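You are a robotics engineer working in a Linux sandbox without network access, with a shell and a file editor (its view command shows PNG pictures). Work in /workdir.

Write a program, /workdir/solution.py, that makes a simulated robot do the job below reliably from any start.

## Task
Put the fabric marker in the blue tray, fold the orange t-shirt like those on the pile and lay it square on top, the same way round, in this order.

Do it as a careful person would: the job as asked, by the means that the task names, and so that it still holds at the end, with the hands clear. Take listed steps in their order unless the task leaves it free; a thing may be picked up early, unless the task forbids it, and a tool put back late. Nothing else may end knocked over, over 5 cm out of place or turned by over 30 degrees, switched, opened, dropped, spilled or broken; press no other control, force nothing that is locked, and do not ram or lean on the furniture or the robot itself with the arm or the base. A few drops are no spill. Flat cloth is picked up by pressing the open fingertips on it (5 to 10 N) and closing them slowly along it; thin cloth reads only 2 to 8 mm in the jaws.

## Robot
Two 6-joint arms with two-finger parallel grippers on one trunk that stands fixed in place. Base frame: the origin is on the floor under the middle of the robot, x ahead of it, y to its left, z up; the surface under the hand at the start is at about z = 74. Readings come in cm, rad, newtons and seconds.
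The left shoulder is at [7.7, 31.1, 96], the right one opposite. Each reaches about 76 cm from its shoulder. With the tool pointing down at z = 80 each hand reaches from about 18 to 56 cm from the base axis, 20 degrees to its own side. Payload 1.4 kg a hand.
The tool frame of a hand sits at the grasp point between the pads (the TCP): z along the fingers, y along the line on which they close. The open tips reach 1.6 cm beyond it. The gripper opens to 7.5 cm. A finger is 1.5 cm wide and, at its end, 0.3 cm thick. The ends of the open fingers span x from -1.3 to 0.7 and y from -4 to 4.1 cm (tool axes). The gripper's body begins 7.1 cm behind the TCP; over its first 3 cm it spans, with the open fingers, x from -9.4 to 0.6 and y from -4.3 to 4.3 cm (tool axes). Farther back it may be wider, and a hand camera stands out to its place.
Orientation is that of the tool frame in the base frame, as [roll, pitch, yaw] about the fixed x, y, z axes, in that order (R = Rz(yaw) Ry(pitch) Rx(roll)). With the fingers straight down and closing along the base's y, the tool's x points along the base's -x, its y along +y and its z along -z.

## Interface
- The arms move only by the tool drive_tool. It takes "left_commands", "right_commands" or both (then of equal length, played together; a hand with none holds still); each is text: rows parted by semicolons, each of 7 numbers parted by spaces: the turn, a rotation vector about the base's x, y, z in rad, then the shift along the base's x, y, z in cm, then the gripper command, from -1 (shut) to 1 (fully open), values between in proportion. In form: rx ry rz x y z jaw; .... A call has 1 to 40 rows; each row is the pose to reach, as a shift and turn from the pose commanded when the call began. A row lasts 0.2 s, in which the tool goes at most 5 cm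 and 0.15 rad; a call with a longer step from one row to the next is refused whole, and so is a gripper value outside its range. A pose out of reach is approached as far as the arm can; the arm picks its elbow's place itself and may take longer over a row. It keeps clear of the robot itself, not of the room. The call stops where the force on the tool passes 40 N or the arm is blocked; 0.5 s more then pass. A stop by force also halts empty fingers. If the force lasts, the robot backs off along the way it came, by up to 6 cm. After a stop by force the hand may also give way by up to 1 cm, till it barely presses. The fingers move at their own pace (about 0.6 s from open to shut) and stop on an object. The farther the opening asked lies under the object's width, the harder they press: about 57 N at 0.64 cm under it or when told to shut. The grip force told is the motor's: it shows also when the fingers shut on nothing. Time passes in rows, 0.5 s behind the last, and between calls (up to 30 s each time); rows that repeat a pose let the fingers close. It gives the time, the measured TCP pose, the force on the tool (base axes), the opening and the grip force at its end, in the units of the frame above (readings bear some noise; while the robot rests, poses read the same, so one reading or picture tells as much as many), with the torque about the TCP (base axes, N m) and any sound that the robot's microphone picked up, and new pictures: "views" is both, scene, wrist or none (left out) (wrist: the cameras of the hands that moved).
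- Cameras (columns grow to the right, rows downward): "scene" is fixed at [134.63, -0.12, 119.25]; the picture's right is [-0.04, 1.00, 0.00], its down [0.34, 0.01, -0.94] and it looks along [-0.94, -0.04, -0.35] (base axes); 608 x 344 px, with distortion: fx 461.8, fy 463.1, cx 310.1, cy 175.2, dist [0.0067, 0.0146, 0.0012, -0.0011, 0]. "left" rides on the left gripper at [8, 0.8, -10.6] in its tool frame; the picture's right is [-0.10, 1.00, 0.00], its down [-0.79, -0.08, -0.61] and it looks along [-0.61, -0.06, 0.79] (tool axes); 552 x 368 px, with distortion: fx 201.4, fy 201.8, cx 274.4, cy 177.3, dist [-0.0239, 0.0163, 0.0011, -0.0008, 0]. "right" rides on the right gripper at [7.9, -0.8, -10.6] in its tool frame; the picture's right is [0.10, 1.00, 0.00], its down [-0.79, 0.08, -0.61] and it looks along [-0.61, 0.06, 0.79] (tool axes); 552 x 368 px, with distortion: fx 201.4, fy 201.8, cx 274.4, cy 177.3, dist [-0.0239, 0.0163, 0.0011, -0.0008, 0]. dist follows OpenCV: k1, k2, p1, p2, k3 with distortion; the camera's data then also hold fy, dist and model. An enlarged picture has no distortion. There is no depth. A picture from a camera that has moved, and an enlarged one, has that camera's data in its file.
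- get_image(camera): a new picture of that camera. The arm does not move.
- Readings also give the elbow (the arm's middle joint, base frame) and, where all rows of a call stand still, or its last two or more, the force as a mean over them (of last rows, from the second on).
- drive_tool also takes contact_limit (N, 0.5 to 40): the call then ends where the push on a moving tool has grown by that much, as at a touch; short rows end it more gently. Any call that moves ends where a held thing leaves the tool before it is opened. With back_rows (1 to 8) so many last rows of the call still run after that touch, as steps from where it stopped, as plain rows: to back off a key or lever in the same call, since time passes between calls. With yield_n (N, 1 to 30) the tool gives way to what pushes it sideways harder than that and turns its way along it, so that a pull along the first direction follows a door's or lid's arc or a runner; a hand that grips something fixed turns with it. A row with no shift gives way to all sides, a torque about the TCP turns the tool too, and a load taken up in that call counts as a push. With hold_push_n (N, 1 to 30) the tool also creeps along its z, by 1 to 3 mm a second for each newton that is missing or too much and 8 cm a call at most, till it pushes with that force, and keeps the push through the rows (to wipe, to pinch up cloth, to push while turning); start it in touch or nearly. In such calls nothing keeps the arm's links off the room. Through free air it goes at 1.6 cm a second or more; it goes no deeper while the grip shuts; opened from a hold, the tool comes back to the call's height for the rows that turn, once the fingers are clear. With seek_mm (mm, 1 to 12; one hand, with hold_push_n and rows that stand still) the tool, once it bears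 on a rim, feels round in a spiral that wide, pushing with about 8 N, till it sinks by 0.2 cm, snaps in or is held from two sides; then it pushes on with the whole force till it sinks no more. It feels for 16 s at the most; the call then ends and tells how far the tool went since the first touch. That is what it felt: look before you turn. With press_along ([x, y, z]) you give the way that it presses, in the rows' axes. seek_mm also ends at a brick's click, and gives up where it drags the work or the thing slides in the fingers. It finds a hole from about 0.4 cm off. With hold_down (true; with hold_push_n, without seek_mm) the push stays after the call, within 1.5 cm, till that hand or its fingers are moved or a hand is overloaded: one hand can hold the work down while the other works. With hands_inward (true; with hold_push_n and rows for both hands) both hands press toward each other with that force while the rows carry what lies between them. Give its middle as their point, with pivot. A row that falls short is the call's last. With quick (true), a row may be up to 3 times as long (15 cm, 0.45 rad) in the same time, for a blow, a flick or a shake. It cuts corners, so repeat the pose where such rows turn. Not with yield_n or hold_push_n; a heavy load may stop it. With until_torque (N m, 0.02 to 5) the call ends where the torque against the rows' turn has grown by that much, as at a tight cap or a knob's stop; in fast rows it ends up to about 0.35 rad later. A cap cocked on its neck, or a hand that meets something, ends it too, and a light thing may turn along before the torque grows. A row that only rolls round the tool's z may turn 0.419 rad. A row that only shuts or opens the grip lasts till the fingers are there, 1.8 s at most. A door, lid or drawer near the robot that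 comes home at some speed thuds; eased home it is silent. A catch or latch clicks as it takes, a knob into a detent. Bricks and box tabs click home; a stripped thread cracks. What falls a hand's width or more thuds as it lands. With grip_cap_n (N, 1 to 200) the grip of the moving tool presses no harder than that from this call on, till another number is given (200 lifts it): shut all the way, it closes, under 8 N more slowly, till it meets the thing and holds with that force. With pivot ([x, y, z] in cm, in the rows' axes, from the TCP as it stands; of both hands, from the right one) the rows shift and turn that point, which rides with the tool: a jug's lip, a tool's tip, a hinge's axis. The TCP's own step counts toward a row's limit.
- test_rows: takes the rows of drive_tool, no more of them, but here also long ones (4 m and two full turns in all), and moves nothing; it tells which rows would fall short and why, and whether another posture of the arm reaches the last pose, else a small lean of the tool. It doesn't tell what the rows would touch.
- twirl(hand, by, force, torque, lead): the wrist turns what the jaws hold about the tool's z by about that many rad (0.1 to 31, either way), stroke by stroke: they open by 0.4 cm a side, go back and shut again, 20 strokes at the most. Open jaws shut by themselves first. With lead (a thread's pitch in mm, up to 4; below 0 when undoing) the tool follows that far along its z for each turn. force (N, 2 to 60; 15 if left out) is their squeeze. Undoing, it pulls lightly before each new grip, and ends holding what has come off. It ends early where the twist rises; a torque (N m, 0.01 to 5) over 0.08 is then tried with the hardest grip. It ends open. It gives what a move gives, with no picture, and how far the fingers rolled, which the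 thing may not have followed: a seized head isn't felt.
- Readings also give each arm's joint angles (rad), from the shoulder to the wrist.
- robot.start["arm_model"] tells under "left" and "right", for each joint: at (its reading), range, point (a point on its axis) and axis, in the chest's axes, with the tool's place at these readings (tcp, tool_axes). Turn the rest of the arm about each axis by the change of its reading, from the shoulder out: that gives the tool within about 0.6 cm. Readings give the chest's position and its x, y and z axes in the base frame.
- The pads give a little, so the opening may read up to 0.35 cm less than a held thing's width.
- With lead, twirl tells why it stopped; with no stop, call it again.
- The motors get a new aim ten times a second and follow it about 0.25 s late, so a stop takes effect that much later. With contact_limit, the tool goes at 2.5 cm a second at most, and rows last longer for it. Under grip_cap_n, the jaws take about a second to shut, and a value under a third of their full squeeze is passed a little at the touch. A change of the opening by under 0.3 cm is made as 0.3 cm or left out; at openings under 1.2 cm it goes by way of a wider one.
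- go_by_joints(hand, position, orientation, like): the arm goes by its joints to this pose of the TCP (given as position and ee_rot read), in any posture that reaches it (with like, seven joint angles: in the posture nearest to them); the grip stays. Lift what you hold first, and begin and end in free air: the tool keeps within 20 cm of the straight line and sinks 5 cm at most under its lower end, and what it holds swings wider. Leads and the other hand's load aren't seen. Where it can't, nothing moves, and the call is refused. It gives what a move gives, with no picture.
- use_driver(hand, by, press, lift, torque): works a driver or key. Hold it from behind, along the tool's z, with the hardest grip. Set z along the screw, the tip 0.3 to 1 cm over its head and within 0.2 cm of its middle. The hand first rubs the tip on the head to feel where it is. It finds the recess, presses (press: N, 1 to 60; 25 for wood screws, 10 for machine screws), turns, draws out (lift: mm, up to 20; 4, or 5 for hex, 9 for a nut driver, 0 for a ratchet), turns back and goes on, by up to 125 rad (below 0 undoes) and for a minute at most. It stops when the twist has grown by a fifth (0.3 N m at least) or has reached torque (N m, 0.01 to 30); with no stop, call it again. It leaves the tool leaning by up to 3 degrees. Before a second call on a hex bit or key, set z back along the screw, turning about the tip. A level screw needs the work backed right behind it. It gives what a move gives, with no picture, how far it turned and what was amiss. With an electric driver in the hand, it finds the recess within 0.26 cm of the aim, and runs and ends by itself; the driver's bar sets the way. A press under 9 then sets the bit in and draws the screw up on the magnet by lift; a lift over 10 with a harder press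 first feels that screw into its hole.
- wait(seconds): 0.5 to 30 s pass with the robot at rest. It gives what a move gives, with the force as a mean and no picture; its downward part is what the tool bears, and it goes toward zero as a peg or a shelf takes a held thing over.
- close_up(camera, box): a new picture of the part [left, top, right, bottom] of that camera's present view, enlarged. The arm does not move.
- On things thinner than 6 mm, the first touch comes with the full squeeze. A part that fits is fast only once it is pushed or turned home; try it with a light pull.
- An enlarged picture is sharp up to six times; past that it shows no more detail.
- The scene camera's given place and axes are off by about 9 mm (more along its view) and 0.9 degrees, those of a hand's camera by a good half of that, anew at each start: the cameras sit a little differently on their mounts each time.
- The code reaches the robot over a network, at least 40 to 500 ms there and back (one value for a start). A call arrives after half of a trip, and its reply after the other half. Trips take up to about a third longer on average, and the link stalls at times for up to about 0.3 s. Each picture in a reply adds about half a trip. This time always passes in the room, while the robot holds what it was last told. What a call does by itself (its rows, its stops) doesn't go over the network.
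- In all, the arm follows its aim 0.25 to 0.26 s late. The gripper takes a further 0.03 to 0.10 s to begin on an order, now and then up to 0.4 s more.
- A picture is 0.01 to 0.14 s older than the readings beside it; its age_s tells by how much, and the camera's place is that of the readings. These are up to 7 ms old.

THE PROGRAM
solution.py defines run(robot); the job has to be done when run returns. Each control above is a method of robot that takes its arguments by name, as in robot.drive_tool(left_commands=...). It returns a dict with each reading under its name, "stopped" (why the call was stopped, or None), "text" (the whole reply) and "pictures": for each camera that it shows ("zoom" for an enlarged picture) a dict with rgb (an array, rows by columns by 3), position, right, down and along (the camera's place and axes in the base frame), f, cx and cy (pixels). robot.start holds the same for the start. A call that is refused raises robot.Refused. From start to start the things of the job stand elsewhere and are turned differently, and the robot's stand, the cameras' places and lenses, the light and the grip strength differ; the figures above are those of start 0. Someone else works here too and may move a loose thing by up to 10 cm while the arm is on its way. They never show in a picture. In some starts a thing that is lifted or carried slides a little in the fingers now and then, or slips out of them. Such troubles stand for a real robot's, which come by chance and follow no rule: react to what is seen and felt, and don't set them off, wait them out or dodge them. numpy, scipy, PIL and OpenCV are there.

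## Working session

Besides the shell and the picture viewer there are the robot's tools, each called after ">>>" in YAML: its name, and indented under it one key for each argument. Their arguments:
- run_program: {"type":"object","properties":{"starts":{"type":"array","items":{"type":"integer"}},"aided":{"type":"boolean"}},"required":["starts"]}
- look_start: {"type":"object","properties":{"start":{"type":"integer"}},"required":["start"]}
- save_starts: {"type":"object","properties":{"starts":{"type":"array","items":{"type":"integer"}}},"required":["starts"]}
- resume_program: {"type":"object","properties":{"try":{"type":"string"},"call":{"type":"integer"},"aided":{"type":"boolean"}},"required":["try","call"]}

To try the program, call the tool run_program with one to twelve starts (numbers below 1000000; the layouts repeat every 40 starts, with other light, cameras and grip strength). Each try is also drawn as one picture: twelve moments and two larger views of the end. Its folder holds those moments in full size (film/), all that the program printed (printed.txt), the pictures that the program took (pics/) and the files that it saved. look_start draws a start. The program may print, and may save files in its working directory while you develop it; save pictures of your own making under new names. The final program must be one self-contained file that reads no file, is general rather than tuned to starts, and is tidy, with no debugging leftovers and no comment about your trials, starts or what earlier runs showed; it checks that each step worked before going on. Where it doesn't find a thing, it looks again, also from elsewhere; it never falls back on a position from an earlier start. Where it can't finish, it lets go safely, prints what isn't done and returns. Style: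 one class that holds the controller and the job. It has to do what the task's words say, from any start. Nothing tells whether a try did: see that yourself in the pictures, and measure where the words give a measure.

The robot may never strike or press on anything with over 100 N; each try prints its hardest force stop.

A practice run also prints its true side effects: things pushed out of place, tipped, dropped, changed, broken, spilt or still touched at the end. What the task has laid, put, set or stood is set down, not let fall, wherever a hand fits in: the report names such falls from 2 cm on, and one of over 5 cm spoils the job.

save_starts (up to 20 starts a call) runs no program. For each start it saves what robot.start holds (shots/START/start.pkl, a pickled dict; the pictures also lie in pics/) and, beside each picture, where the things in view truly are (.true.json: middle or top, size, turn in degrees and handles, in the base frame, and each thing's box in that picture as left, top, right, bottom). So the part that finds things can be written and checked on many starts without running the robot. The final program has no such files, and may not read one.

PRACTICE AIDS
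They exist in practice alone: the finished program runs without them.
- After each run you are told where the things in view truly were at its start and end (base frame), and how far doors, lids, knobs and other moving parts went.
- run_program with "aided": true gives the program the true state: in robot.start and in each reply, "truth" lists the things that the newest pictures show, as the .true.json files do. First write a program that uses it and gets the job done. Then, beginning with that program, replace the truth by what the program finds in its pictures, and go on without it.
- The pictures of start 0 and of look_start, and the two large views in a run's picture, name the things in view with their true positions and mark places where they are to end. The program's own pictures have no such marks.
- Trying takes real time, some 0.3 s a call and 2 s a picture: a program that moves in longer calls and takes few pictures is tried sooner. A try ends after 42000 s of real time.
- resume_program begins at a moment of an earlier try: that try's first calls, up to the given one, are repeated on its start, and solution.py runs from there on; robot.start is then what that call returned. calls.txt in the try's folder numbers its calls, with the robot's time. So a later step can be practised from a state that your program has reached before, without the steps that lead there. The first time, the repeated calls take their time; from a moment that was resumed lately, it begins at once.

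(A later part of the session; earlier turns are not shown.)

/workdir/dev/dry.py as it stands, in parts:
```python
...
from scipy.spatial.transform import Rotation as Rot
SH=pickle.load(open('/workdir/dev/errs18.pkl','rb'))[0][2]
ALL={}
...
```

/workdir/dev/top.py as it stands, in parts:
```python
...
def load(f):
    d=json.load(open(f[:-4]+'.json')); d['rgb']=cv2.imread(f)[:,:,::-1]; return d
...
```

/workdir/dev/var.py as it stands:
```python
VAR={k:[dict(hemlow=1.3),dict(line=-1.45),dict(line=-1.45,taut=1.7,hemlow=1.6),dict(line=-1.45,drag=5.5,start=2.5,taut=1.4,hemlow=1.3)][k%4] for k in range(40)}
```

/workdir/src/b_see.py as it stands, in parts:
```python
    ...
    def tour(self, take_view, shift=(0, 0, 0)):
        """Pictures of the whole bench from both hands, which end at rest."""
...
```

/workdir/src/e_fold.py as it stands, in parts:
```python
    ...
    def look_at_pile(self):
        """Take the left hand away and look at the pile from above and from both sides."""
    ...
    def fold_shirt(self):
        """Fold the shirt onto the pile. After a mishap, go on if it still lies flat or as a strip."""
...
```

```bash
cd /workdir; ls -la dev | head -70; ls runs | tail -30; cat dev/hem.py | head -20; cat dev/resurvey.py; cat dev/mk.py; du -sh runs; df -h /workdir
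```

```text
total 10296
drwxr-xr-x 3 agent agent    4096 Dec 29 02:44 .
drwxr-xr-x 8 agent agent    4096 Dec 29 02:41 ..
-rw-r--r-- 1 agent agent     584 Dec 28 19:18 arms.npy
-rw-r--r-- 1 agent agent    3120 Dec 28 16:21 ba.py
-rw-r--r-- 1 agent agent    2477 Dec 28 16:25 ba2.py
-rw-r--r-- 1 agent agent    1692 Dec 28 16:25 ba3.py
-rw-r--r-- 1 agent agent     432 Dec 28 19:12 body.npy
-rwxr-xr-x 1 agent agent     167 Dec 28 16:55 build.sh
-rw-r--r-- 1 agent agent    1991 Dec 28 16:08 c1.py
-rw-r--r-- 1 agent agent    1399 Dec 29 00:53 cast.py
-rw-r--r-- 1 agent agent    3191 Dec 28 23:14 d_log.py
-rw-r--r-- 1 agent agent    1199 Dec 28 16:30 d_survey.py
-rw-r--r-- 1 agent agent    5428 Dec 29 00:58 dry.py
-rw-r--r-- 1 agent agent     846 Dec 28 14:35 e1.py
-rw-r--r-- 1 agent agent    4018 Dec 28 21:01 e10.py
-rw-r--r-- 1 agent agent    1362 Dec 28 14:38 e2.py
-rw-r--r-- 1 agent agent    2181 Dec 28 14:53 e3.py
-rw-r--r-- 1 agent agent    1234 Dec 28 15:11 e4.py
-rw-r--r-- 1 agent agent    3458 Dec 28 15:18 e5.py
-rw-r--r-- 1 agent agent    4283 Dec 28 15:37 e6.py
-rw-r--r-- 1 agent agent    4707 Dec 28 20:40 e7.py
-rw-r--r-- 1 agent agent    3127 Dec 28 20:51 e8.py
-rw-r--r-- 1 agent agent    8888 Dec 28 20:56 e9.py
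-rw-r--r-- 1 agent agent     345 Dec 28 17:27 ed.py
-rw-r--r-- 1 agent agent 5199371 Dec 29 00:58 errs.pkl
-rw-r--r-- 1 agent agent     643 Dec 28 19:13 errs.py
-rw-r--r-- 1 agent agent 3520508 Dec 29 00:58 errs15.pkl
-rw-r--r-- 1 agent agent    1719 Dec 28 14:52 fake.py
-rw-r--r-- 1 agent agent    2100 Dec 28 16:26 fit.py
-rw-r--r-- 1 agent agent     603 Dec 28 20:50 h1.py
-rw-r--r-- 1 agent agent    1353 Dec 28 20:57 hang.py
-rw-r--r-- 1 agent agent    1441 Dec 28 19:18 hem.py
-rw-r--r-- 1 agent agent    1034 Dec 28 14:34 k.py
-rw-r--r-- 1 agent agent    3067 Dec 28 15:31 keys.py
-rw-r--r-- 1 agent agent     889 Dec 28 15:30 kin2.py
-rw-r--r-- 1 agent agent   10500 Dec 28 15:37 lib.py
-rw-r--r-- 1 agent agent     514 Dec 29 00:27 links.py
-rw-r--r-- 1 agent agent     359 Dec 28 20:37 m1.py
-rw-r--r-- 1 agent agent     451 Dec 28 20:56 m10.py
-rw-r--r-- 1 agent agent     941 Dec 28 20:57 m11.py
-rw-r--r-- 1 agent agent    1236 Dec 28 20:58 m12.py
-rw-r--r-- 1 agent agent    1292 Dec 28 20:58 m13.py
-rw-r--r-- 1 agent agent     643 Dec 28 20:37 m2.py
-rw-r--r-- 1 agent agent     719 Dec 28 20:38 m3.py
-rw-r--r-- 1 agent agent    1089 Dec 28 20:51 m4.py
-rw-r--r-- 1 agent agent     529 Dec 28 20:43 m5.py
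-rw-r--r-- 1 agent agent    2267 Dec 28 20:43 m6.py
-rw-r--r-- 1 agent agent     440 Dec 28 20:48 m7.py
-rw-r--r-- 1 agent agent     672 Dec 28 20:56 m8.py
-rw-r--r-- 1 agent agent     536 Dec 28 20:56 m9.py
-rw-r--r-- 1 agent agent     981 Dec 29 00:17 mk.py
-rw-r--r-- 1 agent agent    1654 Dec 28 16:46 off.py
-rw-r--r-- 1 agent agent    1550 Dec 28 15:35 p7.py
-rw-r--r-- 1 agent agent    1631 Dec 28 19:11 pfit.py
-rw-r--r-- 1 agent agent    1360 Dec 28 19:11 pfit2.py
-rw-r--r-- 1 agent agent    2225 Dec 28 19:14 pfit3.py
-rw-r--r-- 1 agent agent    3266 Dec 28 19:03 probe.py
-rw-r--r-- 1 agent agent    2102 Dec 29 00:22 remap.py
-rw-r--r-- 1 agent agent    2174 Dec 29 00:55 resurvey.py
-rw-r--r-- 1 agent agent  744808 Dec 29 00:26 sag.pkl
-rw-r--r-- 1 agent agent     680 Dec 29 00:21 sag.py
-rw-r--r-- 1 agent agent    1584 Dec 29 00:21 sag2.py
-rw-r--r-- 1 agent agent    1076 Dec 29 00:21 sag3.py
-rw-r--r-- 1 agent agent    2399 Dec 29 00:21 sag4.py
-rw-r--r-- 1 agent agent    2451 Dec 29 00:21 sag5.py
-rw-r--r-- 1 agent agent  738940 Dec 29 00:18 sag_old.pkl
-rw-r--r-- 1 agent agent    1063 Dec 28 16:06 sheet.py
-rw-r--r-- 1 agent agent     593 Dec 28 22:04 side.py
drwxr-xr-x 2 agent agent    4096 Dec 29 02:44 src_026
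021_start37
021_start4
021_start5
021_start6
021_start7
021_start8
022_start10
022_start11
022_start12
022_start13
022_start14
022_start15
022_start16
022_start17
022_start18
022_start19
022_start20
022_start9
026_start1000
026_start1007
026_start1016
026_start14
026_start16
026_start21
026_start22
026_start23
026_start26
026_start27
026_start28
026_start29
import sys; sys.path.insert(0,'/workdir/dev')
from off import *
import lib,pfit2
X=np.load('/workdir/dev/body.npy'); E=pickle.load(open('/workdir/dev/errs.pkl','rb'))
def beam(h,p,R,w): return pfit2.dist(X,np.array([p]),np.array([R]),np.array([w]),np.array([S.SIDE[h]]))[0]
import pfit3
XA=np.load('/workdir/dev/arms.npy')
def arms(L,R): return pfit3.dist(XA,pfit3.stack([pfit3.pack('left',*L)]),pfit3.stack([pfit3.pack('right',*R)]))[0]
def motor(j,h,tip,ax,push):
    q,lean,_=j.motor_pose(h,tip,ax); q=q-push*j.jacobian(h,q)[2]/S.STIFFNESS; return j.forward(h,q),lean
if __name__=='__main__':
  r=R(); r.start=pickle.load(open('/workdir/shots/0/start.pkl','rb')); j=S.ShirtFolder(r)
  for u,yaw,pit in[(2.5,-.3,-.5),(2.5,-.4,-.5),(2.5,-.4,-.55),(3,-.4,-.5),(3,-.5,-.5),(3.5,-.4,-.45),(3.5,-.5,-.45),(2.5,-.5,-.55),(2.2,-.4,-.55)]:
    o=[]
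    for k,err,sh,_ in E:
        j.arm_error=err; al,ac=S.unit(sh['angle']),S.unit(sh['angle']+np.pi/2); g=sh['hem']+ac*8.4+S.UP*.2
        (rp,l1),(lp,l2)=motor(j,'right',g+al*u+S.UP*(1.3*np.sin(-pit)-.3),S.tool(sh['angle']+yaw,pit),9.5),motor(j,'left',g+al*40.5,S.tool(sh['angle'],.42),9.5)
        r2,l3=motor(j,'right',g+al*u+S.UP*2,S.tool(sh['angle']+yaw,pit),0); l4=motor(j,'left',g+al*40.5+S.UP*2,S.tool(sh['angle'],.42),0)[0]
        o.append([beam('right',*rp,3.9),beam('right',*r2,3.9),arms(lp,rp),arms(l4,r2),arms(lp,r2),-l1,-l2,-l3])
    print(u,yaw,pit,np.min(o,0),np.median(o,0)[:5])
"""redo the survey of logged runs with the present code: resurvey.py glob..."""
from hang import *
import glob,os,types,time
from off import truth
def redo(d,keep=False):
    o=load(os.path.basename(d)); k=int(d.split('start')[1]); r=types.SimpleNamespace(start=pickle.load(open(f'/workdir/shots/{k if os.path.exists(f"/workdir/shots/{k}") else k%40}/start.pkl','rb')))
    j=S.ShirtFolder(r); V=o.keep['survey']; sc=j.new_view(r.start['pictures']['scene'],'scene')
    for v in V+o.keep.get('looks',[]):
        if v['camera']=='scene': v['place'],v['axes']=sc['place'],sc['axes']
        else:
            v['q']=j.inverse(v['camera'],v['tcp'],v['tool']); v['terms']=j.error_terms(v['camera'],v['q']); v.pop('surprise',0)
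            v['place']=v['tcp']+v['tool']@v['mount'][0]; v['axes']=v['tool']@v['mount'][1]
    j.tour=lambda *a:V[:-2]; j.scene_views=lambda:V[-2:]
    blind=os.environ.get('BLIND')
    if blind:
        fs=j.find_specks
        def f(v):
            fs(v)
            if v['camera']==blind: v['specks']=None
        j.find_specks=f
    try: j.survey()
    except S.Failed as x: print(d[-11:],'FAILED',x); return j,o
    sh=j.shirt; p=j.find_pile(V); t=j.find_tray(V[-2:]); m=t and j.locate_marker(V,t); T=truth(k); P=T['folded orange t-shirt'][0]; Y=T['blue tray'][0]; M=T['fabric marker'][0]
    f=lambda *a:np.array2string(np.r_[a].round(1))
    print(d[-11:],len(j.map_views),'shirt',f(sh['length'],sh['half_span']),'pile',p and f(*(p['middle']-P['centre']),p['length'],p['width'],np.degrees(S.wrap(p['angle']-np.radians(P['yaw']+90)))),'tray',t and f(*(t['middle']-Y['top'])[:2],t['length'],t['width']),'marker',m and f(*(m['middle']-M['centre'])[:2]),end='')
    if blind in S.HANDS:
        j.__dict__.pop('find_specks'); e=[]
        for v in o.keep.get('looks',[]):
            if v['camera']==blind and j.sight(v): e.append(v['surprise'])
        print(' surprise',f(*e[:8]),end='')
    print(flush=True)
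    return (j,o) if keep else None
def one(d): redo(d)
if __name__=='__main__':
    from multiprocessing import Pool
    cv2.setNumThreads(1)
    Pool(2).map(one,sorted(sum([glob.glob('/workdir/runs/'+a) for a in sys.argv[1:]],[])),1)
from hang import *
import glob,os
np.set_printoptions(precision=2,suppress=True,linewidth=200)
for d in sorted(glob.glob('/workdir/runs/02[12]*')):
    j=load(os.path.basename(d)); k=j.keep
    if 'final' not in k: continue
    Z=[z for z in k['zooms']]; t=j.find_tray(k['survey'][-2:])
    m=j.locate_marker(k['final'],t,S.around(t['middle'],14))
    T={x['name']:x for x in k['truth final']}; M=T['fabric marker']; Y=T['blue tray']; c=np.array(Y.get('top',Y.get('centre'))); a=np.radians(Y['yaw'])
    dm=np.array(M['centre'])-c
    o='%s tray %.1f %.1f true along %.1f across %.1f turn %.0f z %.1f'%(d[-11:],t['length'],t['width'],dm@S.unit(a),dm@S.unit(a+np.pi/2),np.degrees(S.wrap(np.radians(M['yaw'])-a,np.pi)),M['centre'][2])
    if m:
        a2=a+S.wrap(t['angle']-a,np.pi); e=m['middle']-t['middle']; o+=' | seen %.1f %.1f %.0f'%(e@S.unit(a2),e@S.unit(a2+np.pi/2),np.degrees(S.wrap(m['angle']-a2,np.pi)))
    print(o,'sights',[('surprise' in v) for v in k['final'][:2]])
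2.5G	runs
Filesystem      Size  Used Avail Use% Mounted on
/dev/vda        252G  4.4G   77G   6% /
```

```bash
cd /workdir/dev; export OMP_NUM_THREADS=1 OPENBLAS_NUM_THREADS=1; sed -i 's/errs18.pkl/errs.pkl/' dry.py; time python3 dry.py 0 5 16 2>&1 | tail -30; python3 resurvey.py '026_start1*' | tail
```

```text
Traceback (most recent call last):
  File "/workdir/dev/dry.py", line 72, in <module>
    try: j.work([1,2])
         ~~~~~~^^^^^^^
  File "S", line 1369, in work
  File "/workdir/dev/dry.py", line 44, in stow_marker
    if not os.environ.get('NOM'): return super().stow_marker(v)
                                         ~~~~~~~~~~~~~~~~~~~^^^
  File "S", line 1113, in stow_marker
  File "S", line 935, in search
  File "S", line 1113, in <lambda>
  File "S", line 981, in locate_marker
  File "S", line 976, in lies_on
KeyError: 'points'
6_start1007 12 shirt [44.  25.6] pile [-2.   0.   0.4 21.7 18.2  0.5] tray [-1.8  0.2 19.3  9.5] marker [-1.7  0.3]
6_start1000 7 shirt [44.  25.5] pile [-0.3 -0.3  0.3 21.4 18.4  0.5] tray [ 0.2 -0.3 20.   9.3] marker [ 0.4 -0.4]
6_start1016 12 shirt [43.9 25.5] pile [ 0.4 -0.6  0.4 21.7 18.1  0.1] tray [ 0.7 -0.6 19.1  9.2] marker [ 0.9 -0.5]
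026_start14 12 shirt [43.9 25.4] pile [-0.5  0.5  0.4 21.7 17.9  1.1] tray [-0.4  0.5 20.   9.4] marker [-0.2  0.6]
026_start16 12 shirt [43.6 25.2] pile [-0.6  0.1  0.4 21.6 17.8  0.9] tray [-0.6 -0.  19.   8.9] marker [-0.  -0.5]
real	0m1.747s
user	0m1.607s
sys	0m0.095s
```

```bash
cd /workdir/dev; export OMP_NUM_THREADS=1 OPENBLAS_NUM_THREADS=1; cat > reg.py <<'EOF'
import sys,types,glob,pickle,numpy as np
from scipy.spatial.transform import Rotation as Rot
def module(d):
    m=types.ModuleType('S'); exec(compile(''.join(open(f).read() for f in sorted(glob.glob(d+'/*.py'))),d,'exec'),m.__dict__); return m
st=pickle.load(open('/workdir/runs/026_start14/state.pkl','rb'))
def go(S):
    class Fake:
        def __init__(s):
            s.start=pickle.load(open('/workdir/shots/14/start.pkl','rb')); s.r=dict(s.start); s.log=[]
            s.c={h:(np.array(s.r[h+'_position']),Rot.from_euler('xyz',s.r[h+'_ee_rot'])) for h in S.HANDS}
        def test_rows(s,**a): return dict(text='ok')
        def drive_tool(s,**a):
            r=dict(s.r); r['stopped']=None
            for h in S.HANDS:
                if h+'_commands' not in a: continue
                rows=np.array([[float(x) for x in l.split()] for l in a[h+'_commands'].split(';')]); s.log.append(rows); w=rows[-1]; p0,R0=s.c[h]
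                p=p0+w[3:6]; R=Rot.from_rotvec(w[:3])*R0; s.c[h]=(p,R); r[h+'_position']=list(p); r[h+'_ee_rot']=list(R.as_euler('xyz')); r[h+'_grip_width']=max(.6,(w[6]+1)*3.75)
            s.r=r; return r
    class D(S.ShirtFolder):
        def look(s,h): return 1
        def scene_view(s,*a): return 1
        def still_there(s,*a): return True
        def find_strip(s,v): return st['keep']['strip']
    r=Fake(); j=D(r); j.arm_error=st['arm_error']; j.shirt=st['shirt']; j.pile=st['pile']
    if hasattr(j,'P'): j.P=dict(j.P,line=-1.3,hemlow=1.3,taut=1.2)
    j.tour(j.look); j.fold_shirt(); j.look_at_pile(); return r.log
a,b=go(module('/workdir/dev/src_026')),go(module('/workdir/src'))
print(len(a),len(b),max(abs(x-y).max() for x,y in zip(a,b)))
EOF
python3 reg.py
```

```text
57 57 0.001300000000000523
```

>>> run_program:
  starts: [80,81,82,83,84,85,86,87,88,89,90,91]
  aided: false

```text
start 80: the program ran to its end; ended at 180 s after 83 calls; force stops 0; side effects: none; picture: runs/027_start80/film.png
truly, at the start (base frame, cm): fabric marker middle [50.5, 30.7, 74.8], turned 8.0 degrees; blue tray top [63.6, -37.5, 74.4], turned -72.0 degrees; orange t-shirt middle [42.8, 1.0, 74.2], its own corners (two of the hem, then the upper outer ends) [[18.5, 16.0, 74.2], [20.9, -17.2, 74.2], [56.0, -23.3, 74.3], [52.5, 27.0, 74.3]], the middle of its top edge [63.1, 2.5, 74.2], 100% lying open; folded orange t-shirt middle [30.0, -32.4, 79.2], turned -89.0 degrees; folded orange t-shirt middle [30.1, -32.3, 77.1], turned -88.0 degrees; folded orange t-shirt middle [30.6, -33.0, 75.0], turned -90.0 degrees
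truly, at the end (base frame, cm): fabric marker middle [62.7, -38.1, 75.2], turned -72.0 degrees; blue tray top [63.2, -37.6, 74.4], turned -72.0 degrees; orange t-shirt middle [29.6, -32.8, 81.6], its own corners (two of the hem, then the upper outer ends) [[39.6, -26.9, 81.1], [37.4, -39.0, 81.9], [34.9, -29.7, 80.7], [34.3, -37.5, 82.3]], the middle of its top edge [41.2, -31.0, 80.8], 29% lying open; folded orange t-shirt middle [30.0, -32.4, 79.2], turned -89.0 degrees; folded orange t-shirt middle [30.1, -32.3, 77.1], turned -88.0 degrees; folded orange t-shirt middle [30.6, -33.0, 75.0], turned -90.0 degrees
Done: the marker is in the tray and the t-shirt lies folded on the pile.

start 81: the program ran to its end; ended at 205 s after 93 calls; force stops 0; side effects: none; picture: runs/027_start81/film.png
truly, at the start (base frame, cm): fabric marker middle [49.9, 38.8, 74.8], turned -33.0 degrees; blue tray top [62.7, -36.3, 74.4], turned -77.0 degrees; orange t-shirt middle [42.8, 1.0, 74.2], its own corners (two of the hem, then the upper outer ends) [[18.5, 16.0, 74.2], [20.9, -17.2, 74.2], [56.0, -23.3, 74.3], [52.5, 27.0, 74.3]], the middle of its top edge [63.1, 2.5, 74.2], 100% lying open; folded orange t-shirt middle [31.1, -35.8, 79.2], turned -91.0 degrees; folded orange t-shirt middle [31.0, -35.8, 77.1], turned -90.0 degrees; folded orange t-shirt middle [31.5, -36.6, 75.0], turned -93.0 degrees
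truly, at the end (base frame, cm): fabric marker middle [62.1, -36.4, 75.2], turned -77.0 degrees; blue tray top [62.5, -36.4, 74.4], turned -77.0 degrees; orange t-shirt middle [29.6, -36.1, 81.7], its own corners (two of the hem, then the upper outer ends) [[39.7, -31.0, 80.9], [39.0, -39.1, 80.9], [35.3, -36.3, 81.0], [34.5, -42.8, 82.8]], the middle of its top edge [40.8, -35.8, 80.4], 27% lying open; folded orange t-shirt middle [31.1, -35.8, 79.2], turned -91.0 degrees; folded orange t-shirt middle [31.0, -35.8, 77.1], turned -90.0 degrees; folded orange t-shirt middle [31.5, -36.6, 75.0], turned -93.0 degrees
Done: the marker is in the tray and the t-shirt lies folded on the pile.

start 82: the program ran to its end; ended at 185 s after 83 calls; force stops 0; side effects: none; picture: runs/027_start82/film.png
truly, at the start (base frame, cm): fabric marker middle [55.5, 35.6, 74.8], turned -27.0 degrees; blue tray top [64.5, -37.2, 74.4], turned -93.0 degrees; orange t-shirt middle [42.8, 1.0, 74.2], its own corners (two of the hem, then the upper outer ends) [[18.5, 16.0, 74.2], [20.9, -17.2, 74.2], [56.0, -23.3, 74.3], [52.5, 27.0, 74.3]], the middle of its top edge [63.1, 2.5, 74.2], 100% lying open; folded orange t-shirt middle [31.5, -37.2, 79.2], turned -84.0 degrees; folded orange t-shirt middle [31.6, -36.7, 77.1], turned -83.0 degrees; folded orange t-shirt middle [32.3, -37.3, 75.0], turned -85.0 degrees; blue tray middle [64.5, -37.2, 75.5], turned -93.0 degrees
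truly, at the end (base frame, cm): fabric marker middle [63.7, -37.0, 75.2], turned -92.0 degrees; blue tray top [64.1, -37.1, 74.4], turned -93.0 degrees; orange t-shirt middle [31.4, -37.5, 81.7], its own corners (two of the hem, then the upper outer ends) [[38.6, -34.0, 81.2], [40.6, -42.7, 80.6], [35.5, -35.4, 81.4], [36.1, -43.4, 82.3]], the middle of its top edge [42.8, -36.2, 80.4], 27% lying open; folded orange t-shirt middle [31.5, -37.2, 79.2], turned -84.0 degrees; folded orange t-shirt middle [31.6, -36.7, 77.1], turned -83.0 degrees; folded orange t-shirt middle [32.3, -37.3, 75.0], turned -85.0 degrees
Done: the marker is in the tray and the t-shirt lies folded on the pile.

start 83: the program ran to its end; ended at 200 s after 86 calls; force stops 0; side effects: none; picture: runs/027_start83/film.png
truly, at the start (base frame, cm): fabric marker middle [37.6, 32.4, 74.8], turned 11.0 degrees; blue tray top [60.4, -40.7, 74.4], turned -66.0 degrees; orange t-shirt middle [42.8, 1.0, 74.2], its own corners (two of the hem, then the upper outer ends) [[18.5, 16.0, 74.2], [20.9, -17.2, 74.2], [56.0, -23.3, 74.3], [52.5, 27.0, 74.3]], the middle of its top edge [63.1, 2.5, 74.2], 100% lying open; folded orange t-shirt middle [30.8, -32.2, 79.2], turned -92.0 degrees; folded orange t-shirt middle [30.7, -32.3, 77.1], turned -91.0 degrees; folded orange t-shirt middle [31.2, -33.1, 75.0], turned -93.0 degrees; blue tray middle [60.4, -40.7, 75.5], turned -66.0 degrees
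truly, at the end (base frame, cm): fabric marker middle [59.6, -40.8, 75.2], turned -65.0 degrees; blue tray top [60.4, -40.7, 74.4], turned -66.0 degrees; orange t-shirt middle [30.4, -32.4, 81.6], its own corners (two of the hem, then the upper outer ends) [[39.3, -26.4, 81.1], [38.8, -40.0, 80.7], [36.5, -30.1, 81.0], [35.7, -37.3, 81.8]], the middle of its top edge [41.8, -31.5, 80.4], 30% lying open; folded orange t-shirt middle [30.8, -32.2, 79.2], turned -92.0 degrees; folded orange t-shirt middle [30.6, -32.3, 77.1], turned -91.0 degrees; folded orange t-shirt middle [31.2, -33.1, 75.0], turned -93.0 degrees
Done: the marker is in the tray and the t-shirt lies folded on the pile.

start 84: the program ran to its end; ended at 188 s after 83 calls; force stops 0; side effects: none; picture: runs/027_start84/film.png
truly, at the start (base frame, cm): fabric marker middle [40.2, 27.3, 74.8], turned -10.0 degrees; blue tray top [61.3, -39.5, 74.4], turned -55.0 degrees; orange t-shirt middle [42.8, 1.0, 74.2], its own corners (two of the hem, then the upper outer ends) [[18.5, 16.0, 74.2], [20.9, -17.2, 74.2], [56.0, -23.3, 74.3], [52.5, 27.0, 74.3]], the middle of its top edge [63.1, 2.5, 74.2], 100% lying open; folded orange t-shirt middle [29.1, -36.6, 79.2], turned -90.0 degrees; folded orange t-shirt middle [29.2, -36.5, 77.1], turned -89.0 degrees; folded orange t-shirt middle [29.6, -37.3, 75.0], turned -91.0 degrees
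truly, at the end (base frame, cm): fabric marker middle [60.6, -39.7, 75.2], turned -53.0 degrees; blue tray top [61.3, -39.5, 74.4], turned -55.0 degrees; orange t-shirt middle [28.7, -37.4, 81.4], its own corners (two of the hem, then the upper outer ends) [[39.0, -32.4, 81.1], [37.7, -42.4, 80.8], [34.6, -37.6, 80.7], [33.1, -43.8, 82.2]], the middle of its top edge [40.1, -36.3, 80.4], 28% lying open; folded orange t-shirt middle [29.1, -36.6, 79.2], turned -90.0 degrees; folded orange t-shirt middle [29.2, -36.5, 77.1], turned -89.0 degrees; folded orange t-shirt middle [29.6, -37.3, 75.0], turned -91.0 degrees
Done: the marker is in the tray and the t-shirt lies folded on the pile.

start 85: the program ran to its end; ended at 182 s after 83 calls; force stops 0; side effects: none; picture: runs/027_start85/film.png
truly, at the start (base frame, cm): fabric marker middle [56.3, 31.7, 74.8], turned 10.0 degrees; blue tray top [54.4, -35.8, 74.4], turned -96.0 degrees; orange t-shirt middle [42.8, 1.0, 74.2], its own corners (two of the hem, then the upper outer ends) [[18.5, 16.0, 74.2], [20.9, -17.2, 74.2], [56.0, -23.3, 74.3], [52.5, 27.0, 74.3]], the middle of its top edge [63.1, 2.5, 74.2], 100% lying open; folded orange t-shirt middle [31.1, -32.0, 79.2], turned -95.0 degrees; folded orange t-shirt middle [31.0, -32.2, 77.1], turned -94.0 degrees; folded orange t-shirt middle [31.5, -33.0, 75.0], turned -96.0 degrees; blue tray middle [54.4, -35.8, 75.5], turned -96.0 degrees
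truly, at the end (base frame, cm): fabric marker middle [53.4, -36.0, 75.2], turned -96.0 degrees; blue tray top [54.4, -35.8, 74.4], turned -96.0 degrees; orange t-shirt middle [30.5, -32.4, 81.5], its own corners (two of the hem, then the upper outer ends) [[41.1, -27.0, 80.7], [39.0, -38.1, 80.7], [37.6, -31.3, 80.4], [35.4, -38.2, 82.1]], the middle of its top edge [41.9, -32.7, 80.4], 29% lying open; folded orange t-shirt middle [31.1, -32.0, 79.2], turned -95.0 degrees; folded orange t-shirt middle [31.0, -32.2, 77.1], turned -94.0 degrees; folded orange t-shirt middle [31.5, -33.1, 75.0], turned -96.0 degrees; blue tray middle [54.4, -35.8, 75.5], turned -96.0 degrees
Done: the marker is in the tray and the t-shirt lies folded on the pile.

start 86: the program ran to its end; ended at 194 s after 83 calls; force stops 0; side effects: none; picture: runs/027_start86/film.png
truly, at the start (base frame, cm): fabric marker middle [55.0, 37.9, 74.8], turned -49.0 degrees; blue tray top [57.6, -39.4, 74.4], turned -72.0 degrees; orange t-shirt middle [42.8, 1.0, 74.2], its own corners (two of the hem, then the upper outer ends) [[18.5, 16.0, 74.2], [20.9, -17.2, 74.2], [56.0, -23.3, 74.3], [52.5, 27.0, 74.3]], the middle of its top edge [63.1, 2.5, 74.2], 100% lying open; folded orange t-shirt middle [31.5, -35.1, 79.2], turned -85.0 degrees; folded orange t-shirt middle [31.6, -34.7, 77.1], turned -84.0 degrees; folded orange t-shirt middle [32.3, -35.4, 75.0], turned -87.0 degrees; blue tray middle [57.6, -39.4, 75.5], turned -72.0 degrees
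truly, at the end (base frame, cm): fabric marker middle [56.8, -39.5, 75.2], turned -71.0 degrees; blue tray top [57.6, -39.4, 74.4], turned -72.0 degrees; orange t-shirt middle [30.4, -35.9, 81.5], its own corners (two of the hem, then the upper outer ends) [[39.8, -30.0, 81.3], [39.1, -42.4, 80.7], [34.8, -34.0, 80.7], [36.4, -41.4, 82.4]], the middle of its top edge [42.0, -34.8, 80.4], 29% lying open; folded orange t-shirt middle [31.5, -35.1, 79.2], turned -85.0 degrees; folded orange t-shirt middle [31.6, -34.7, 77.1], turned -84.0 degrees; folded orange t-shirt middle [32.3, -35.4, 75.0], turned -87.0 degrees; blue tray middle [57.6, -39.4, 75.5], turned -72.0 degrees
Done: the marker is in the tray and the t-shirt lies folded on the pile.

start 87: the program ran to its end; ended at 181 s after 83 calls; force stops 0; side effects: none; picture: runs/027_start87/film.png
truly, at the start (base frame, cm): fabric marker middle [61.0, 31.8, 74.8], turned -33.0 degrees; blue tray top [53.6, -39.7, 74.4], turned -76.0 degrees; orange t-shirt middle [42.8, 1.0, 74.2], its own corners (two of the hem, then the upper outer ends) [[18.5, 16.0, 74.2], [20.9, -17.2, 74.2], [56.0, -23.3, 74.3], [52.5, 27.0, 74.3]], the middle of its top edge [63.1, 2.5, 74.2], 100% lying open; folded orange t-shirt middle [30.1, -36.8, 79.2], turned -92.0 degrees; folded orange t-shirt middle [30.0, -36.9, 77.1], turned -91.0 degrees; folded orange t-shirt middle [30.5, -37.7, 75.0], turned -94.0 degrees; blue tray middle [53.6, -39.7, 75.5], turned -76.0 degrees
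truly, at the end (base frame, cm): fabric marker middle [52.4, -39.7, 75.2], turned -75.0 degrees; blue tray top [53.6, -39.7, 74.4], turned -76.0 degrees; orange t-shirt middle [29.5, -37.2, 81.7], its own corners (two of the hem, then the upper outer ends) [[37.4, -34.2, 81.2], [38.5, -41.7, 80.8], [35.8, -38.1, 81.8], [33.9, -43.5, 82.5]], the middle of its top edge [40.5, -36.8, 80.4], 27% lying open; folded orange t-shirt middle [30.1, -36.8, 79.2], turned -92.0 degrees; folded orange t-shirt middle [30.0, -36.9, 77.1], turned -91.0 degrees; folded orange t-shirt middle [30.5, -37.7, 75.0], turned -94.0 degrees; blue tray middle [53.6, -39.7, 75.5], turned -76.0 degrees
Done: the marker is in the tray and the t-shirt lies folded on the pile.

start 88: the program ran to its end; ended at 191 s after 83 calls; force stops 0; side effects: none; picture: runs/027_start88/film.png
truly, at the start (base frame, cm): fabric marker middle [53.9, 35.7, 74.8], turned -42.0 degrees; blue tray top [55.3, -37.1, 74.4], turned -104.0 degrees; orange t-shirt middle [42.8, 1.0, 74.2], its own corners (two of the hem, then the upper outer ends) [[18.5, 16.0, 74.2], [20.9, -17.2, 74.2], [56.0, -23.3, 74.3], [52.5, 27.0, 74.3]], the middle of its top edge [63.1, 2.5, 74.2], 100% lying open; folded orange t-shirt middle [30.1, -33.3, 79.2], turned -87.0 degrees; folded orange t-shirt middle [30.2, -33.0, 77.1], turned -86.0 degrees; folded orange t-shirt middle [30.9, -33.8, 75.0], turned -89.0 degrees; blue tray middle [55.3, -37.1, 75.5], turned -104.0 degrees
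truly, at the end (base frame, cm): fabric marker middle [54.8, -37.0, 75.2], turned 76.0 degrees; blue tray top [55.3, -37.1, 74.4], turned -104.0 degrees; orange t-shirt middle [28.4, -34.0, 81.6], its own corners (two of the hem, then the upper outer ends) [[37.5, -29.3, 80.4], [37.5, -40.1, 80.7], [33.2, -33.0, 81.1], [34.3, -38.7, 81.9]], the middle of its top edge [39.9, -33.1, 80.4], 29% lying open; folded orange t-shirt middle [30.1, -33.3, 79.2], turned -87.0 degrees; folded orange t-shirt middle [30.2, -33.0, 77.1], turned -86.0 degrees; folded orange t-shirt middle [30.9, -33.8, 75.0], turned -89.0 degrees; blue tray middle [55.3, -37.1, 75.5], turned -104.0 degrees
Done: the marker is in the tray and the t-shirt lies folded on the pile.

start 89: the program ran to its end; ended at 184 s after 83 calls; force stops 0; side effects: none; picture: runs/027_start89/film.png
truly, at the start (base frame, cm): fabric marker middle [50.4, 38.8, 74.8], turned 4.0 degrees; blue tray top [59.5, -38.0, 74.4], turned -80.0 degrees; orange t-shirt middle [42.8, 1.0, 74.2], its own corners (two of the hem, then the upper outer ends) [[18.5, 16.0, 74.2], [20.9, -17.2, 74.2], [56.0, -23.3, 74.3], [52.5, 27.0, 74.3]], the middle of its top edge [63.1, 2.5, 74.2], 100% lying open; folded orange t-shirt middle [31.0, -32.7, 79.2], turned -87.0 degrees; folded orange t-shirt middle [31.1, -32.4, 77.1], turned -85.0 degrees; folded orange t-shirt middle [31.8, -33.1, 75.0], turned -88.0 degrees; blue tray middle [59.5, -38.0, 75.5], turned -80.0 degrees
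truly, at the end (base frame, cm): fabric marker middle [58.3, -38.6, 75.2], turned -80.0 degrees; blue tray top [58.9, -38.0, 74.4], turned -80.0 degrees; orange t-shirt middle [30.1, -33.2, 81.6], its own corners (two of the hem, then the upper outer ends) [[39.5, -26.0, 80.7], [38.7, -43.0, 80.0], [34.3, -33.9, 81.5], [36.2, -38.3, 82.8]], the middle of its top edge [41.7, -31.8, 80.4], 29% lying open; folded orange t-shirt middle [31.0, -32.7, 79.2], turned -87.0 degrees; folded orange t-shirt middle [31.1, -32.4, 77.1], turned -85.0 degrees; folded orange t-shirt middle [31.8, -33.1, 75.0], turned -88.0 degrees; blue tray middle [58.9, -38.0, 75.5], turned -80.0 degrees
Done: the marker is in the tray and the t-shirt lies folded on the pile.

start 90: the program ran to its end; ended at 209 s after 93 calls; force stops 0; side effects: none; picture: runs/027_start90/film.png
truly, at the start (base frame, cm): fabric marker middle [48.8, 39.6, 74.8], turned 10.0 degrees; blue tray top [57.0, -36.5, 74.4], turned -124.0 degrees; orange t-shirt middle [42.8, 1.0, 74.2], its own corners (two of the hem, then the upper outer ends) [[18.5, 16.0, 74.2], [20.9, -17.2, 74.2], [56.0, -23.3, 74.3], [52.5, 27.0, 74.3]], the middle of its top edge [63.1, 2.5, 74.2], 100% lying open; folded orange t-shirt middle [30.6, -34.4, 79.2], turned -95.0 degrees; folded orange t-shirt middle [30.5, -34.7, 77.1], turned -94.0 degrees; folded orange t-shirt middle [31.0, -35.5, 75.0], turned -97.0 degrees
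truly, at the end (base frame, cm): fabric marker middle [56.4, -36.6, 75.2], turned 56.0 degrees; blue tray top [57.0, -36.5, 74.4], turned -124.0 degrees; orange t-shirt middle [29.9, -34.5, 81.6], its own corners (two of the hem, then the upper outer ends) [[39.1, -32.0, 80.8], [39.6, -38.4, 81.0], [35.6, -30.3, 82.0], [34.8, -41.3, 82.6]], the middle of its top edge [40.9, -35.8, 80.4], 27% lying open; folded orange t-shirt middle [30.6, -34.4, 79.2], turned -96.0 degrees; folded orange t-shirt middle [30.5, -34.7, 77.1], turned -94.0 degrees; folded orange t-shirt middle [31.0, -35.5, 75.0], turned -97.0 degrees; blue tray middle [57.0, -36.5, 75.5], turned -124.0 degrees
Done: the marker is in the tray and the t-shirt lies folded on the pile.

start 91: the program ran to its end; ended at 204 s after 83 calls; force stops 0; side effects: none; picture: runs/027_start91/film.png
truly, at the start (base frame, cm): fabric marker middle [40.9, 34.7, 74.8], turned -9.0 degrees; blue tray top [52.5, -34.7, 74.4], turned -92.0 degrees; orange t-shirt middle [42.8, 1.0, 74.2], its own corners (two of the hem, then the upper outer ends) [[18.5, 16.0, 74.2], [20.9, -17.2, 74.2], [56.0, -23.3, 74.3], [52.5, 27.0, 74.3]], the middle of its top edge [63.1, 2.5, 74.2], 100% lying open; folded orange t-shirt middle [31.5, -32.6, 79.2], turned -95.0 degrees; folded orange t-shirt middle [31.4, -33.0, 77.1], turned -94.0 degrees; folded orange t-shirt middle [31.9, -33.8, 75.0], turned -97.0 degrees; blue tray middle [52.5, -34.7, 75.5], turned -92.0 degrees
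truly, at the end (base frame, cm): fabric marker middle [51.7, -35.2, 75.2], turned -90.0 degrees; blue tray top [52.5, -34.7, 74.4], turned -92.0 degrees; orange t-shirt middle [30.6, -33.1, 81.5], its own corners (two of the hem, then the upper outer ends) [[41.8, -27.9, 80.9], [39.4, -38.8, 80.9], [36.6, -32.4, 80.9], [35.0, -39.7, 82.4]], the middle of its top edge [42.1, -32.9, 80.4], 28% lying open; folded orange t-shirt middle [31.5, -32.6, 79.2], turned -95.0 degrees; folded orange t-shirt middle [31.4, -33.0, 77.1], turned -94.0 degrees; folded orange t-shirt middle [31.9, -33.8, 75.0], turned -97.0 degrees; blue tray middle [52.5, -34.7, 75.5], turned -92.0 degrees
Done: the marker is in the tray and the t-shirt lies folded on the pile.
```

View /workdir/runs/027_start88/film.png

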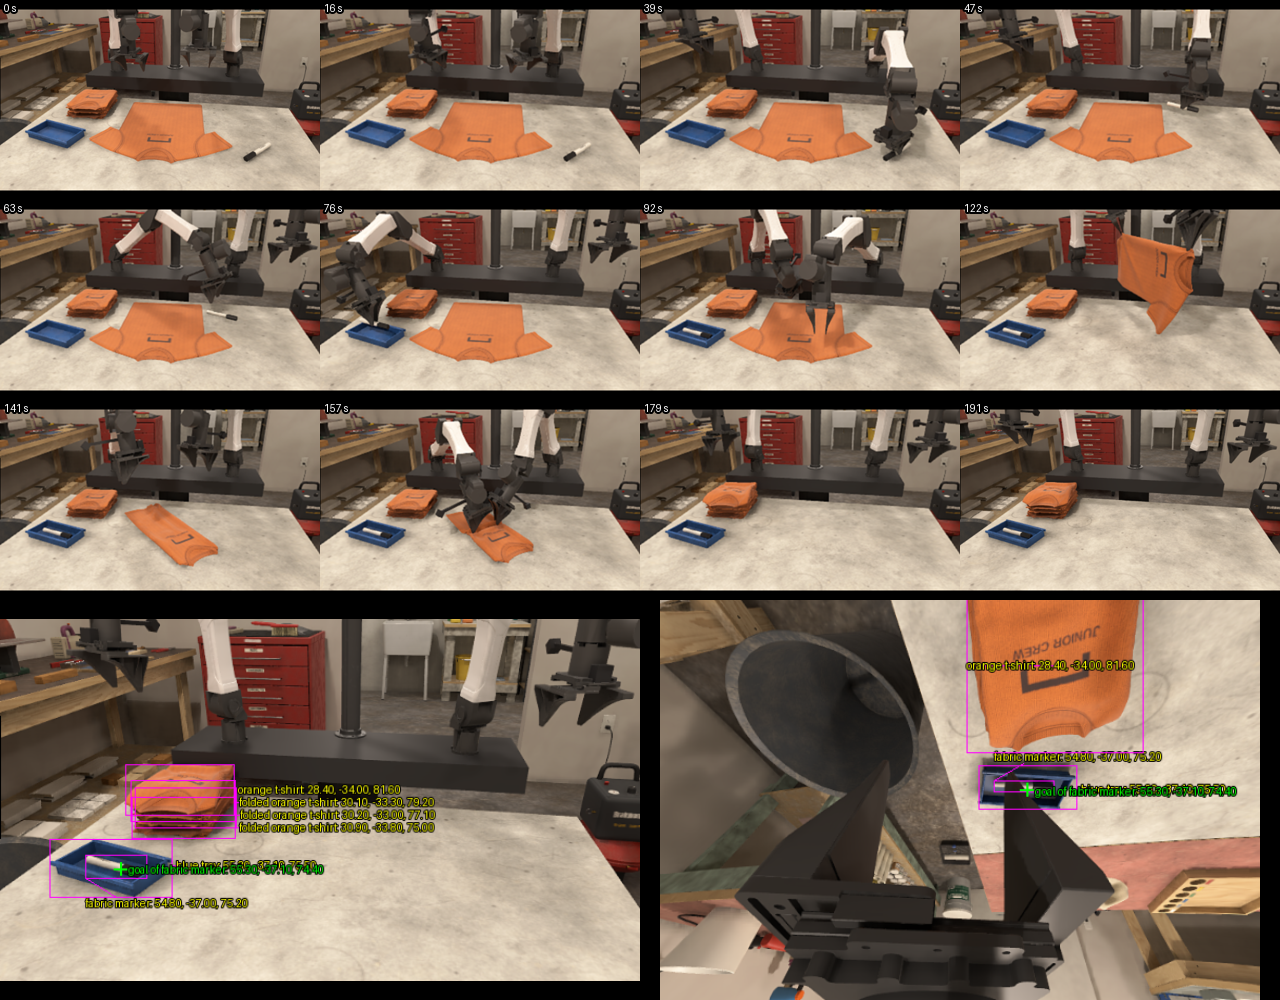

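```bash
cd /workdir; ls runs/027_start88 runs/027_start88/film; ls runs/027_start88/pics | tail -20; cat dev/tops.py; cat runs/027_start88/calls.txt | tail -12 | cut -c1-150
```

```text
runs/027_start88:
calls.txt
film
film.png
pics
printed.txt
solution.py

runs/027_start88/film:
00_0s.png
01_16s.png
02_39s.png
03_47s.png
04_63s.png
05_76s.png
06_92s.png
07_122s.png
08_141s.png
09_157s.png
10_179s.png
11_191s.png
056_zoom.json
056_zoom.png
059_left.json
059_left.png
060_right.json
060_right.png
077_right.json
077_right.png
080_left.json
080_left.png
081_right.json
081_right.png
082_zoom.json
082_zoom.png
097_right.json
097_right.png
099_right.json
099_right.png
102_zoom.json
102_zoom.png
"""tops.py run-prefix : hanging view and final top view of each start, with the pile's true outline"""
from hang import *
import glob,os
ims=[]
for d in sorted(sum((glob.glob(f'/workdir/runs/{a}*') for a in sys.argv[1:]),[]),key=lambda s:int(s.split('start')[-1])):
    r=os.path.basename(d)
    if not os.path.exists(d+'/state.pkl'): continue
    j=load(r)
    if 'final' not in j.keep: continue
    p=j.pile; t=S.unit(p['angle']); n=S.unit(p['angle']+np.pi/2); sc=9; Z=j.keep['zooms']
    a=plane(j,j.keep['shots'][6],p['middle']+t*(p['length']/2+2.3),-S.UP,n,(-28,4),(-16,16),sc)
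    for y in(-9.45,9.45): cv2.line(a,(int((16+y)*sc),0),(int((16+y)*sc),400),(0,255,0),1)
    b=plane(j,j.keep['final'][0],p['middle']+S.UP*1.6+t*.5,t,n,(-16,16),(-16,16),sc); cv2.rectangle(b,(int((16-9.45)*sc),int((16-11.45)*sc)),(int((16+9.45)*sc),int((16+11.45)*sc)),(0,255,0),1)
    im=np.hstack([a,b]); cv2.putText(im,r,(4,16),0,.5,(255,255,0),1); ims.append(im)
from off import show
show(ims,3)
72 162.1 s drive_tool
73 166.3 s drive_tool
74 170.2 s drive_tool
75 172.1 s drive_tool
76 173.9 s drive_tool
77 179.2 s drive_tool
78 181.2 s drive_tool
79 181.3 s get_image
80 187.2 s drive_tool
81 187.3 s get_image
82 190.6 s drive_tool
83 190.7 s close_up
```

```bash
cd /workdir; ls runs/027_start88/pics | grep png | tr '\n' ' '; cat runs/027_start88/pics/099_right.json; echo; cat runs/027_start88/pics/102_zoom.json; echo; cat runs/027_start88/calls.txt | head -20; cat dev/hang.py; cat dev/tab.py; ls shots | tr '\n' ' '
```

```text
000_left.png 000_right.png 000_scene.png 002_left.png 003_right.png 006_left.png 007_right.png 009_left.png 010_right.png 013_left.png 014_right.png 016_left.png 017_right.png 018_zoom.png 019_zoom.png 022_left.png 034_left.png 036_zoom.png 037_zoom.png 040_right.png 048_zoom.png 053_right.png 055_zoom.png 056_zoom.png 059_left.png 060_right.png 077_right.png 080_left.png 081_right.png 082_zoom.png 097_right.png 099_right.png 102_zoom.png {"position": [22.06, -27.63, 113.38], "right": [0.8528, 0.4892, 0.1826], "down": [0.3487, -0.7938, 0.4983], "along": [0.3887, -0.3613, -0.8476], "f": 201.4, "cx": 274.4, "cy": 177.3, "fy": 201.8, "dist": [-0.0239, 0.0163, 0.0011, -0.0008, 0], "model": "radial", "age_s": 0.076}
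{"position": [125.85, 17.13, 123.35], "right": [-0.1965, 0.9805, 0.0], "down": [0.3973, 0.0796, -0.9142], "along": [-0.8964, -0.1796, -0.4052], "f": 1493.5, "cx": 766.5, "cy": 178.2, "age_s": 0.073}
1 3.5 s drive_tool
2 3.6 s get_image
3 3.7 s get_image
4 7.7 s drive_tool
5 7.8 s get_image
6 7.9 s get_image
7 11.4 s drive_tool
8 11.4 s get_image
9 11.6 s get_image
10 15.7 s drive_tool
11 15.8 s get_image
12 15.9 s get_image
13 18.8 s drive_tool
14 18.9 s get_image
15 19.0 s get_image
16 19.1 s close_up
17 19.2 s close_up
18 34.3 s drive_tool
19 34.3 s get_image
20 35.7 s drive_tool
"""hang.py run... : hanging shirt rectified, and final top view with the pile's outline"""
import sys,pickle,cv2,numpy as np,re; sys.path.insert(0,'/workdir/dev')
from off import S
def load(r):
    j=S.ShirtFolder.__new__(S.ShirtFolder); j.__dict__.update(pickle.load(open(f'/workdir/runs/{r}/state.pkl','rb'))); j.sift=cv2.SIFT_create(contrastThreshold=0.012,edgeThreshold=8); return j
def plane(j,v,o,a,b,ra,rb,sc):
    A,B=np.meshgrid(np.arange(*ra,1/sc),np.arange(*rb,1/sc),indexing='ij'); return j.sample(v,o+A[...,None]*a+B[...,None]*b)[0].astype(np.uint8)
if __name__=='__main__':
  rows=[]
  for r in sys.argv[1:]:
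    j=load(r); p=j.pile; t=S.unit(p['angle']); n=S.unit(p['angle']+np.pi/2); sc=11; Z=j.keep['zooms']
    im=plane(j,Z[-3],p['middle']+t*(p['length']/2+.9+j.P['start']),-S.UP,n,(-28,4),(-16,16),sc)
    for y in(-9.45,0,9.45): cv2.line(im,(int((16+y)*sc),0),(int((16+y)*sc),400),(0,255,0),1)
    cv2.line(im,(0,28*sc),(400,28*sc),(0,255,0),1)
    ims=[im]
    for v in j.keep['final']:
        im=plane(j,v,p['middle']+S.UP*1.2+t*.5,t,n,(-16,16),(-16,16),sc); cv2.rectangle(im,(int((16-9.45)*sc),int((16-11.45)*sc)),(int((16+9.45)*sc),int((16+11.45)*sc)),(0,255,0),1); ims.append(im)
    im=np.hstack(ims); cv2.putText(im,r,(4,16),0,.5,(255,255,0),1); rows.append(im)
  cv2.imwrite('/workdir/pics/a.png',np.vstack(rows)[...,::-1])
"""tab.py run-prefix... : pinch readings, strip edges and the finished outline"""
from hang import *
import glob,os
for d in sorted(sum((glob.glob(f'/workdir/runs/{a}*') for a in sys.argv[1:]),[]),key=lambda s:(s.split('/')[-1][:3],int(s.split('start')[-1]))):
    r=os.path.basename(d)
    if not os.path.exists(d+'/state.pkl'): continue
    j=load(r); L=open(d+'/out.txt').read().split('\n'); o=r.replace('_start',' ').ljust(7)
    w=[ '/'.join(re.findall(r' w([\d.]+)',l)) for a,l in zip(L,L[1:]) if a.startswith('press') and l.startswith('pinch')]
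    o+=' '.join(w).ljust(40)
    if 'strip' in j.keep:
        s=j.keep['strip']; us=np.arange(3,38,2.); e=np.array([[s['v'][abs(s['u']-u)<.5].min(),s['v'][abs(s['u']-u)<.5].max()] if (abs(s['u']-u)<.5).any() else [0,0] for u in us])
        bow=np.ptp(e-np.array([np.polyval(np.polyfit(us,e.mean(1),1),us)]).T,axis=0)
        o+=' strip w%.1f L%.1f bow %.1f %.1f off %+.1f like %.2f'%(s['width'],s['length'],*bow,s['off_middle'],s['likeness'])
        if 'truth strip' in j.keep: o+=' z%.1f'%[t for t in j.keep['truth strip'] if t['name']=='orange t-shirt'][0]['top_z']
    if 'final' in j.keep:
        p=j.pile; V=j.keep['final']; pts=j.patches(V[:2],S.around(p['middle'],20),[p['middle'][2]+1.2],S.is_orange,0.85)[0]
        u=(pts-p['middle'])@S.unit(p['angle']); v=(pts-p['middle'])@S.unit(p['angle']+np.pi/2)
        lk=max((j.find_chest(V[:2],p['middle']+S.UP*h,p['angle'])+(h,) for h in(2,2.5,3,3.5)),key=lambda x:x[0])
        o+=' | u %.1f %.1f v %.1f %.1f W%.1f like %.2f off %+.1f %+.1f'%(u.min(),u.max(),v.min(),v.max(),np.ptp(v),lk[0],*lk[1])
        if 'truth final' in j.keep: o+=' z%.1f'%[t for t in j.keep['truth final'] if t['name']=='orange t-shirt'][0]['top_z']
    print(o, L[0].split(' ',2)[-1].replace("'",'').replace(': ','=') if '-v' in sys.argv else '')
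0 1 10 1000 1001 1002 1003 1004 1005 1006 1007 1008 1009 1010 1011 1012 1013 1014 1015 1016 1017 1018 1019 1020 1021 1022 1023 1024 1025 1026 1027 1028 1029 1030 1031 1032 1033 1034 1035 1036 1037 1038 1039 1040 1041 1042 1043 1044 1045 1046 1047 1048 1049 1050 1051 1052 1053 1054 1055 1056 1057 1058 1059 11 12 13 14 15 16 17 18 19 2 20 21 22 23 24 25 26 27 28 29 3 30 31 32 33 34 35 36 37 38 39 4 5 6 7 8 9 
```

>>> save_starts:
  starts: [80,81,82,83,84,85,86,87,88,89,90,91]

```text
shots/80: start.pkl, pics/000_scene.true.json, pics/000_right.true.json, pics/000_left.true.json
shots/81: start.pkl, pics/000_scene.true.json, pics/000_right.true.json, pics/000_left.true.json
shots/82: start.pkl, pics/000_scene.true.json, pics/000_right.true.json, pics/000_left.true.json
shots/83: start.pkl, pics/000_scene.true.json, pics/000_right.true.json, pics/000_left.true.json
shots/84: start.pkl, pics/000_scene.true.json, pics/000_right.true.json, pics/000_left.true.json
shots/85: start.pkl, pics/000_scene.true.json, pics/000_right.true.json, pics/000_left.true.json
shots/86: start.pkl, pics/000_scene.true.json, pics/000_right.true.json, pics/000_left.true.json
shots/87: start.pkl, pics/000_scene.true.json, pics/000_right.true.json, pics/000_left.true.json
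shots/88: start.pkl, pics/000_scene.true.json, pics/000_right.true.json, pics/000_left.true.json
shots/89: start.pkl, pics/000_scene.true.json, pics/000_right.true.json, pics/000_left.true.json
shots/90: start.pkl, pics/000_scene.true.json, pics/000_right.true.json, pics/000_left.true.json
shots/91: start.pkl, pics/000_scene.true.json, pics/000_right.true.json, pics/000_left.true.json
```

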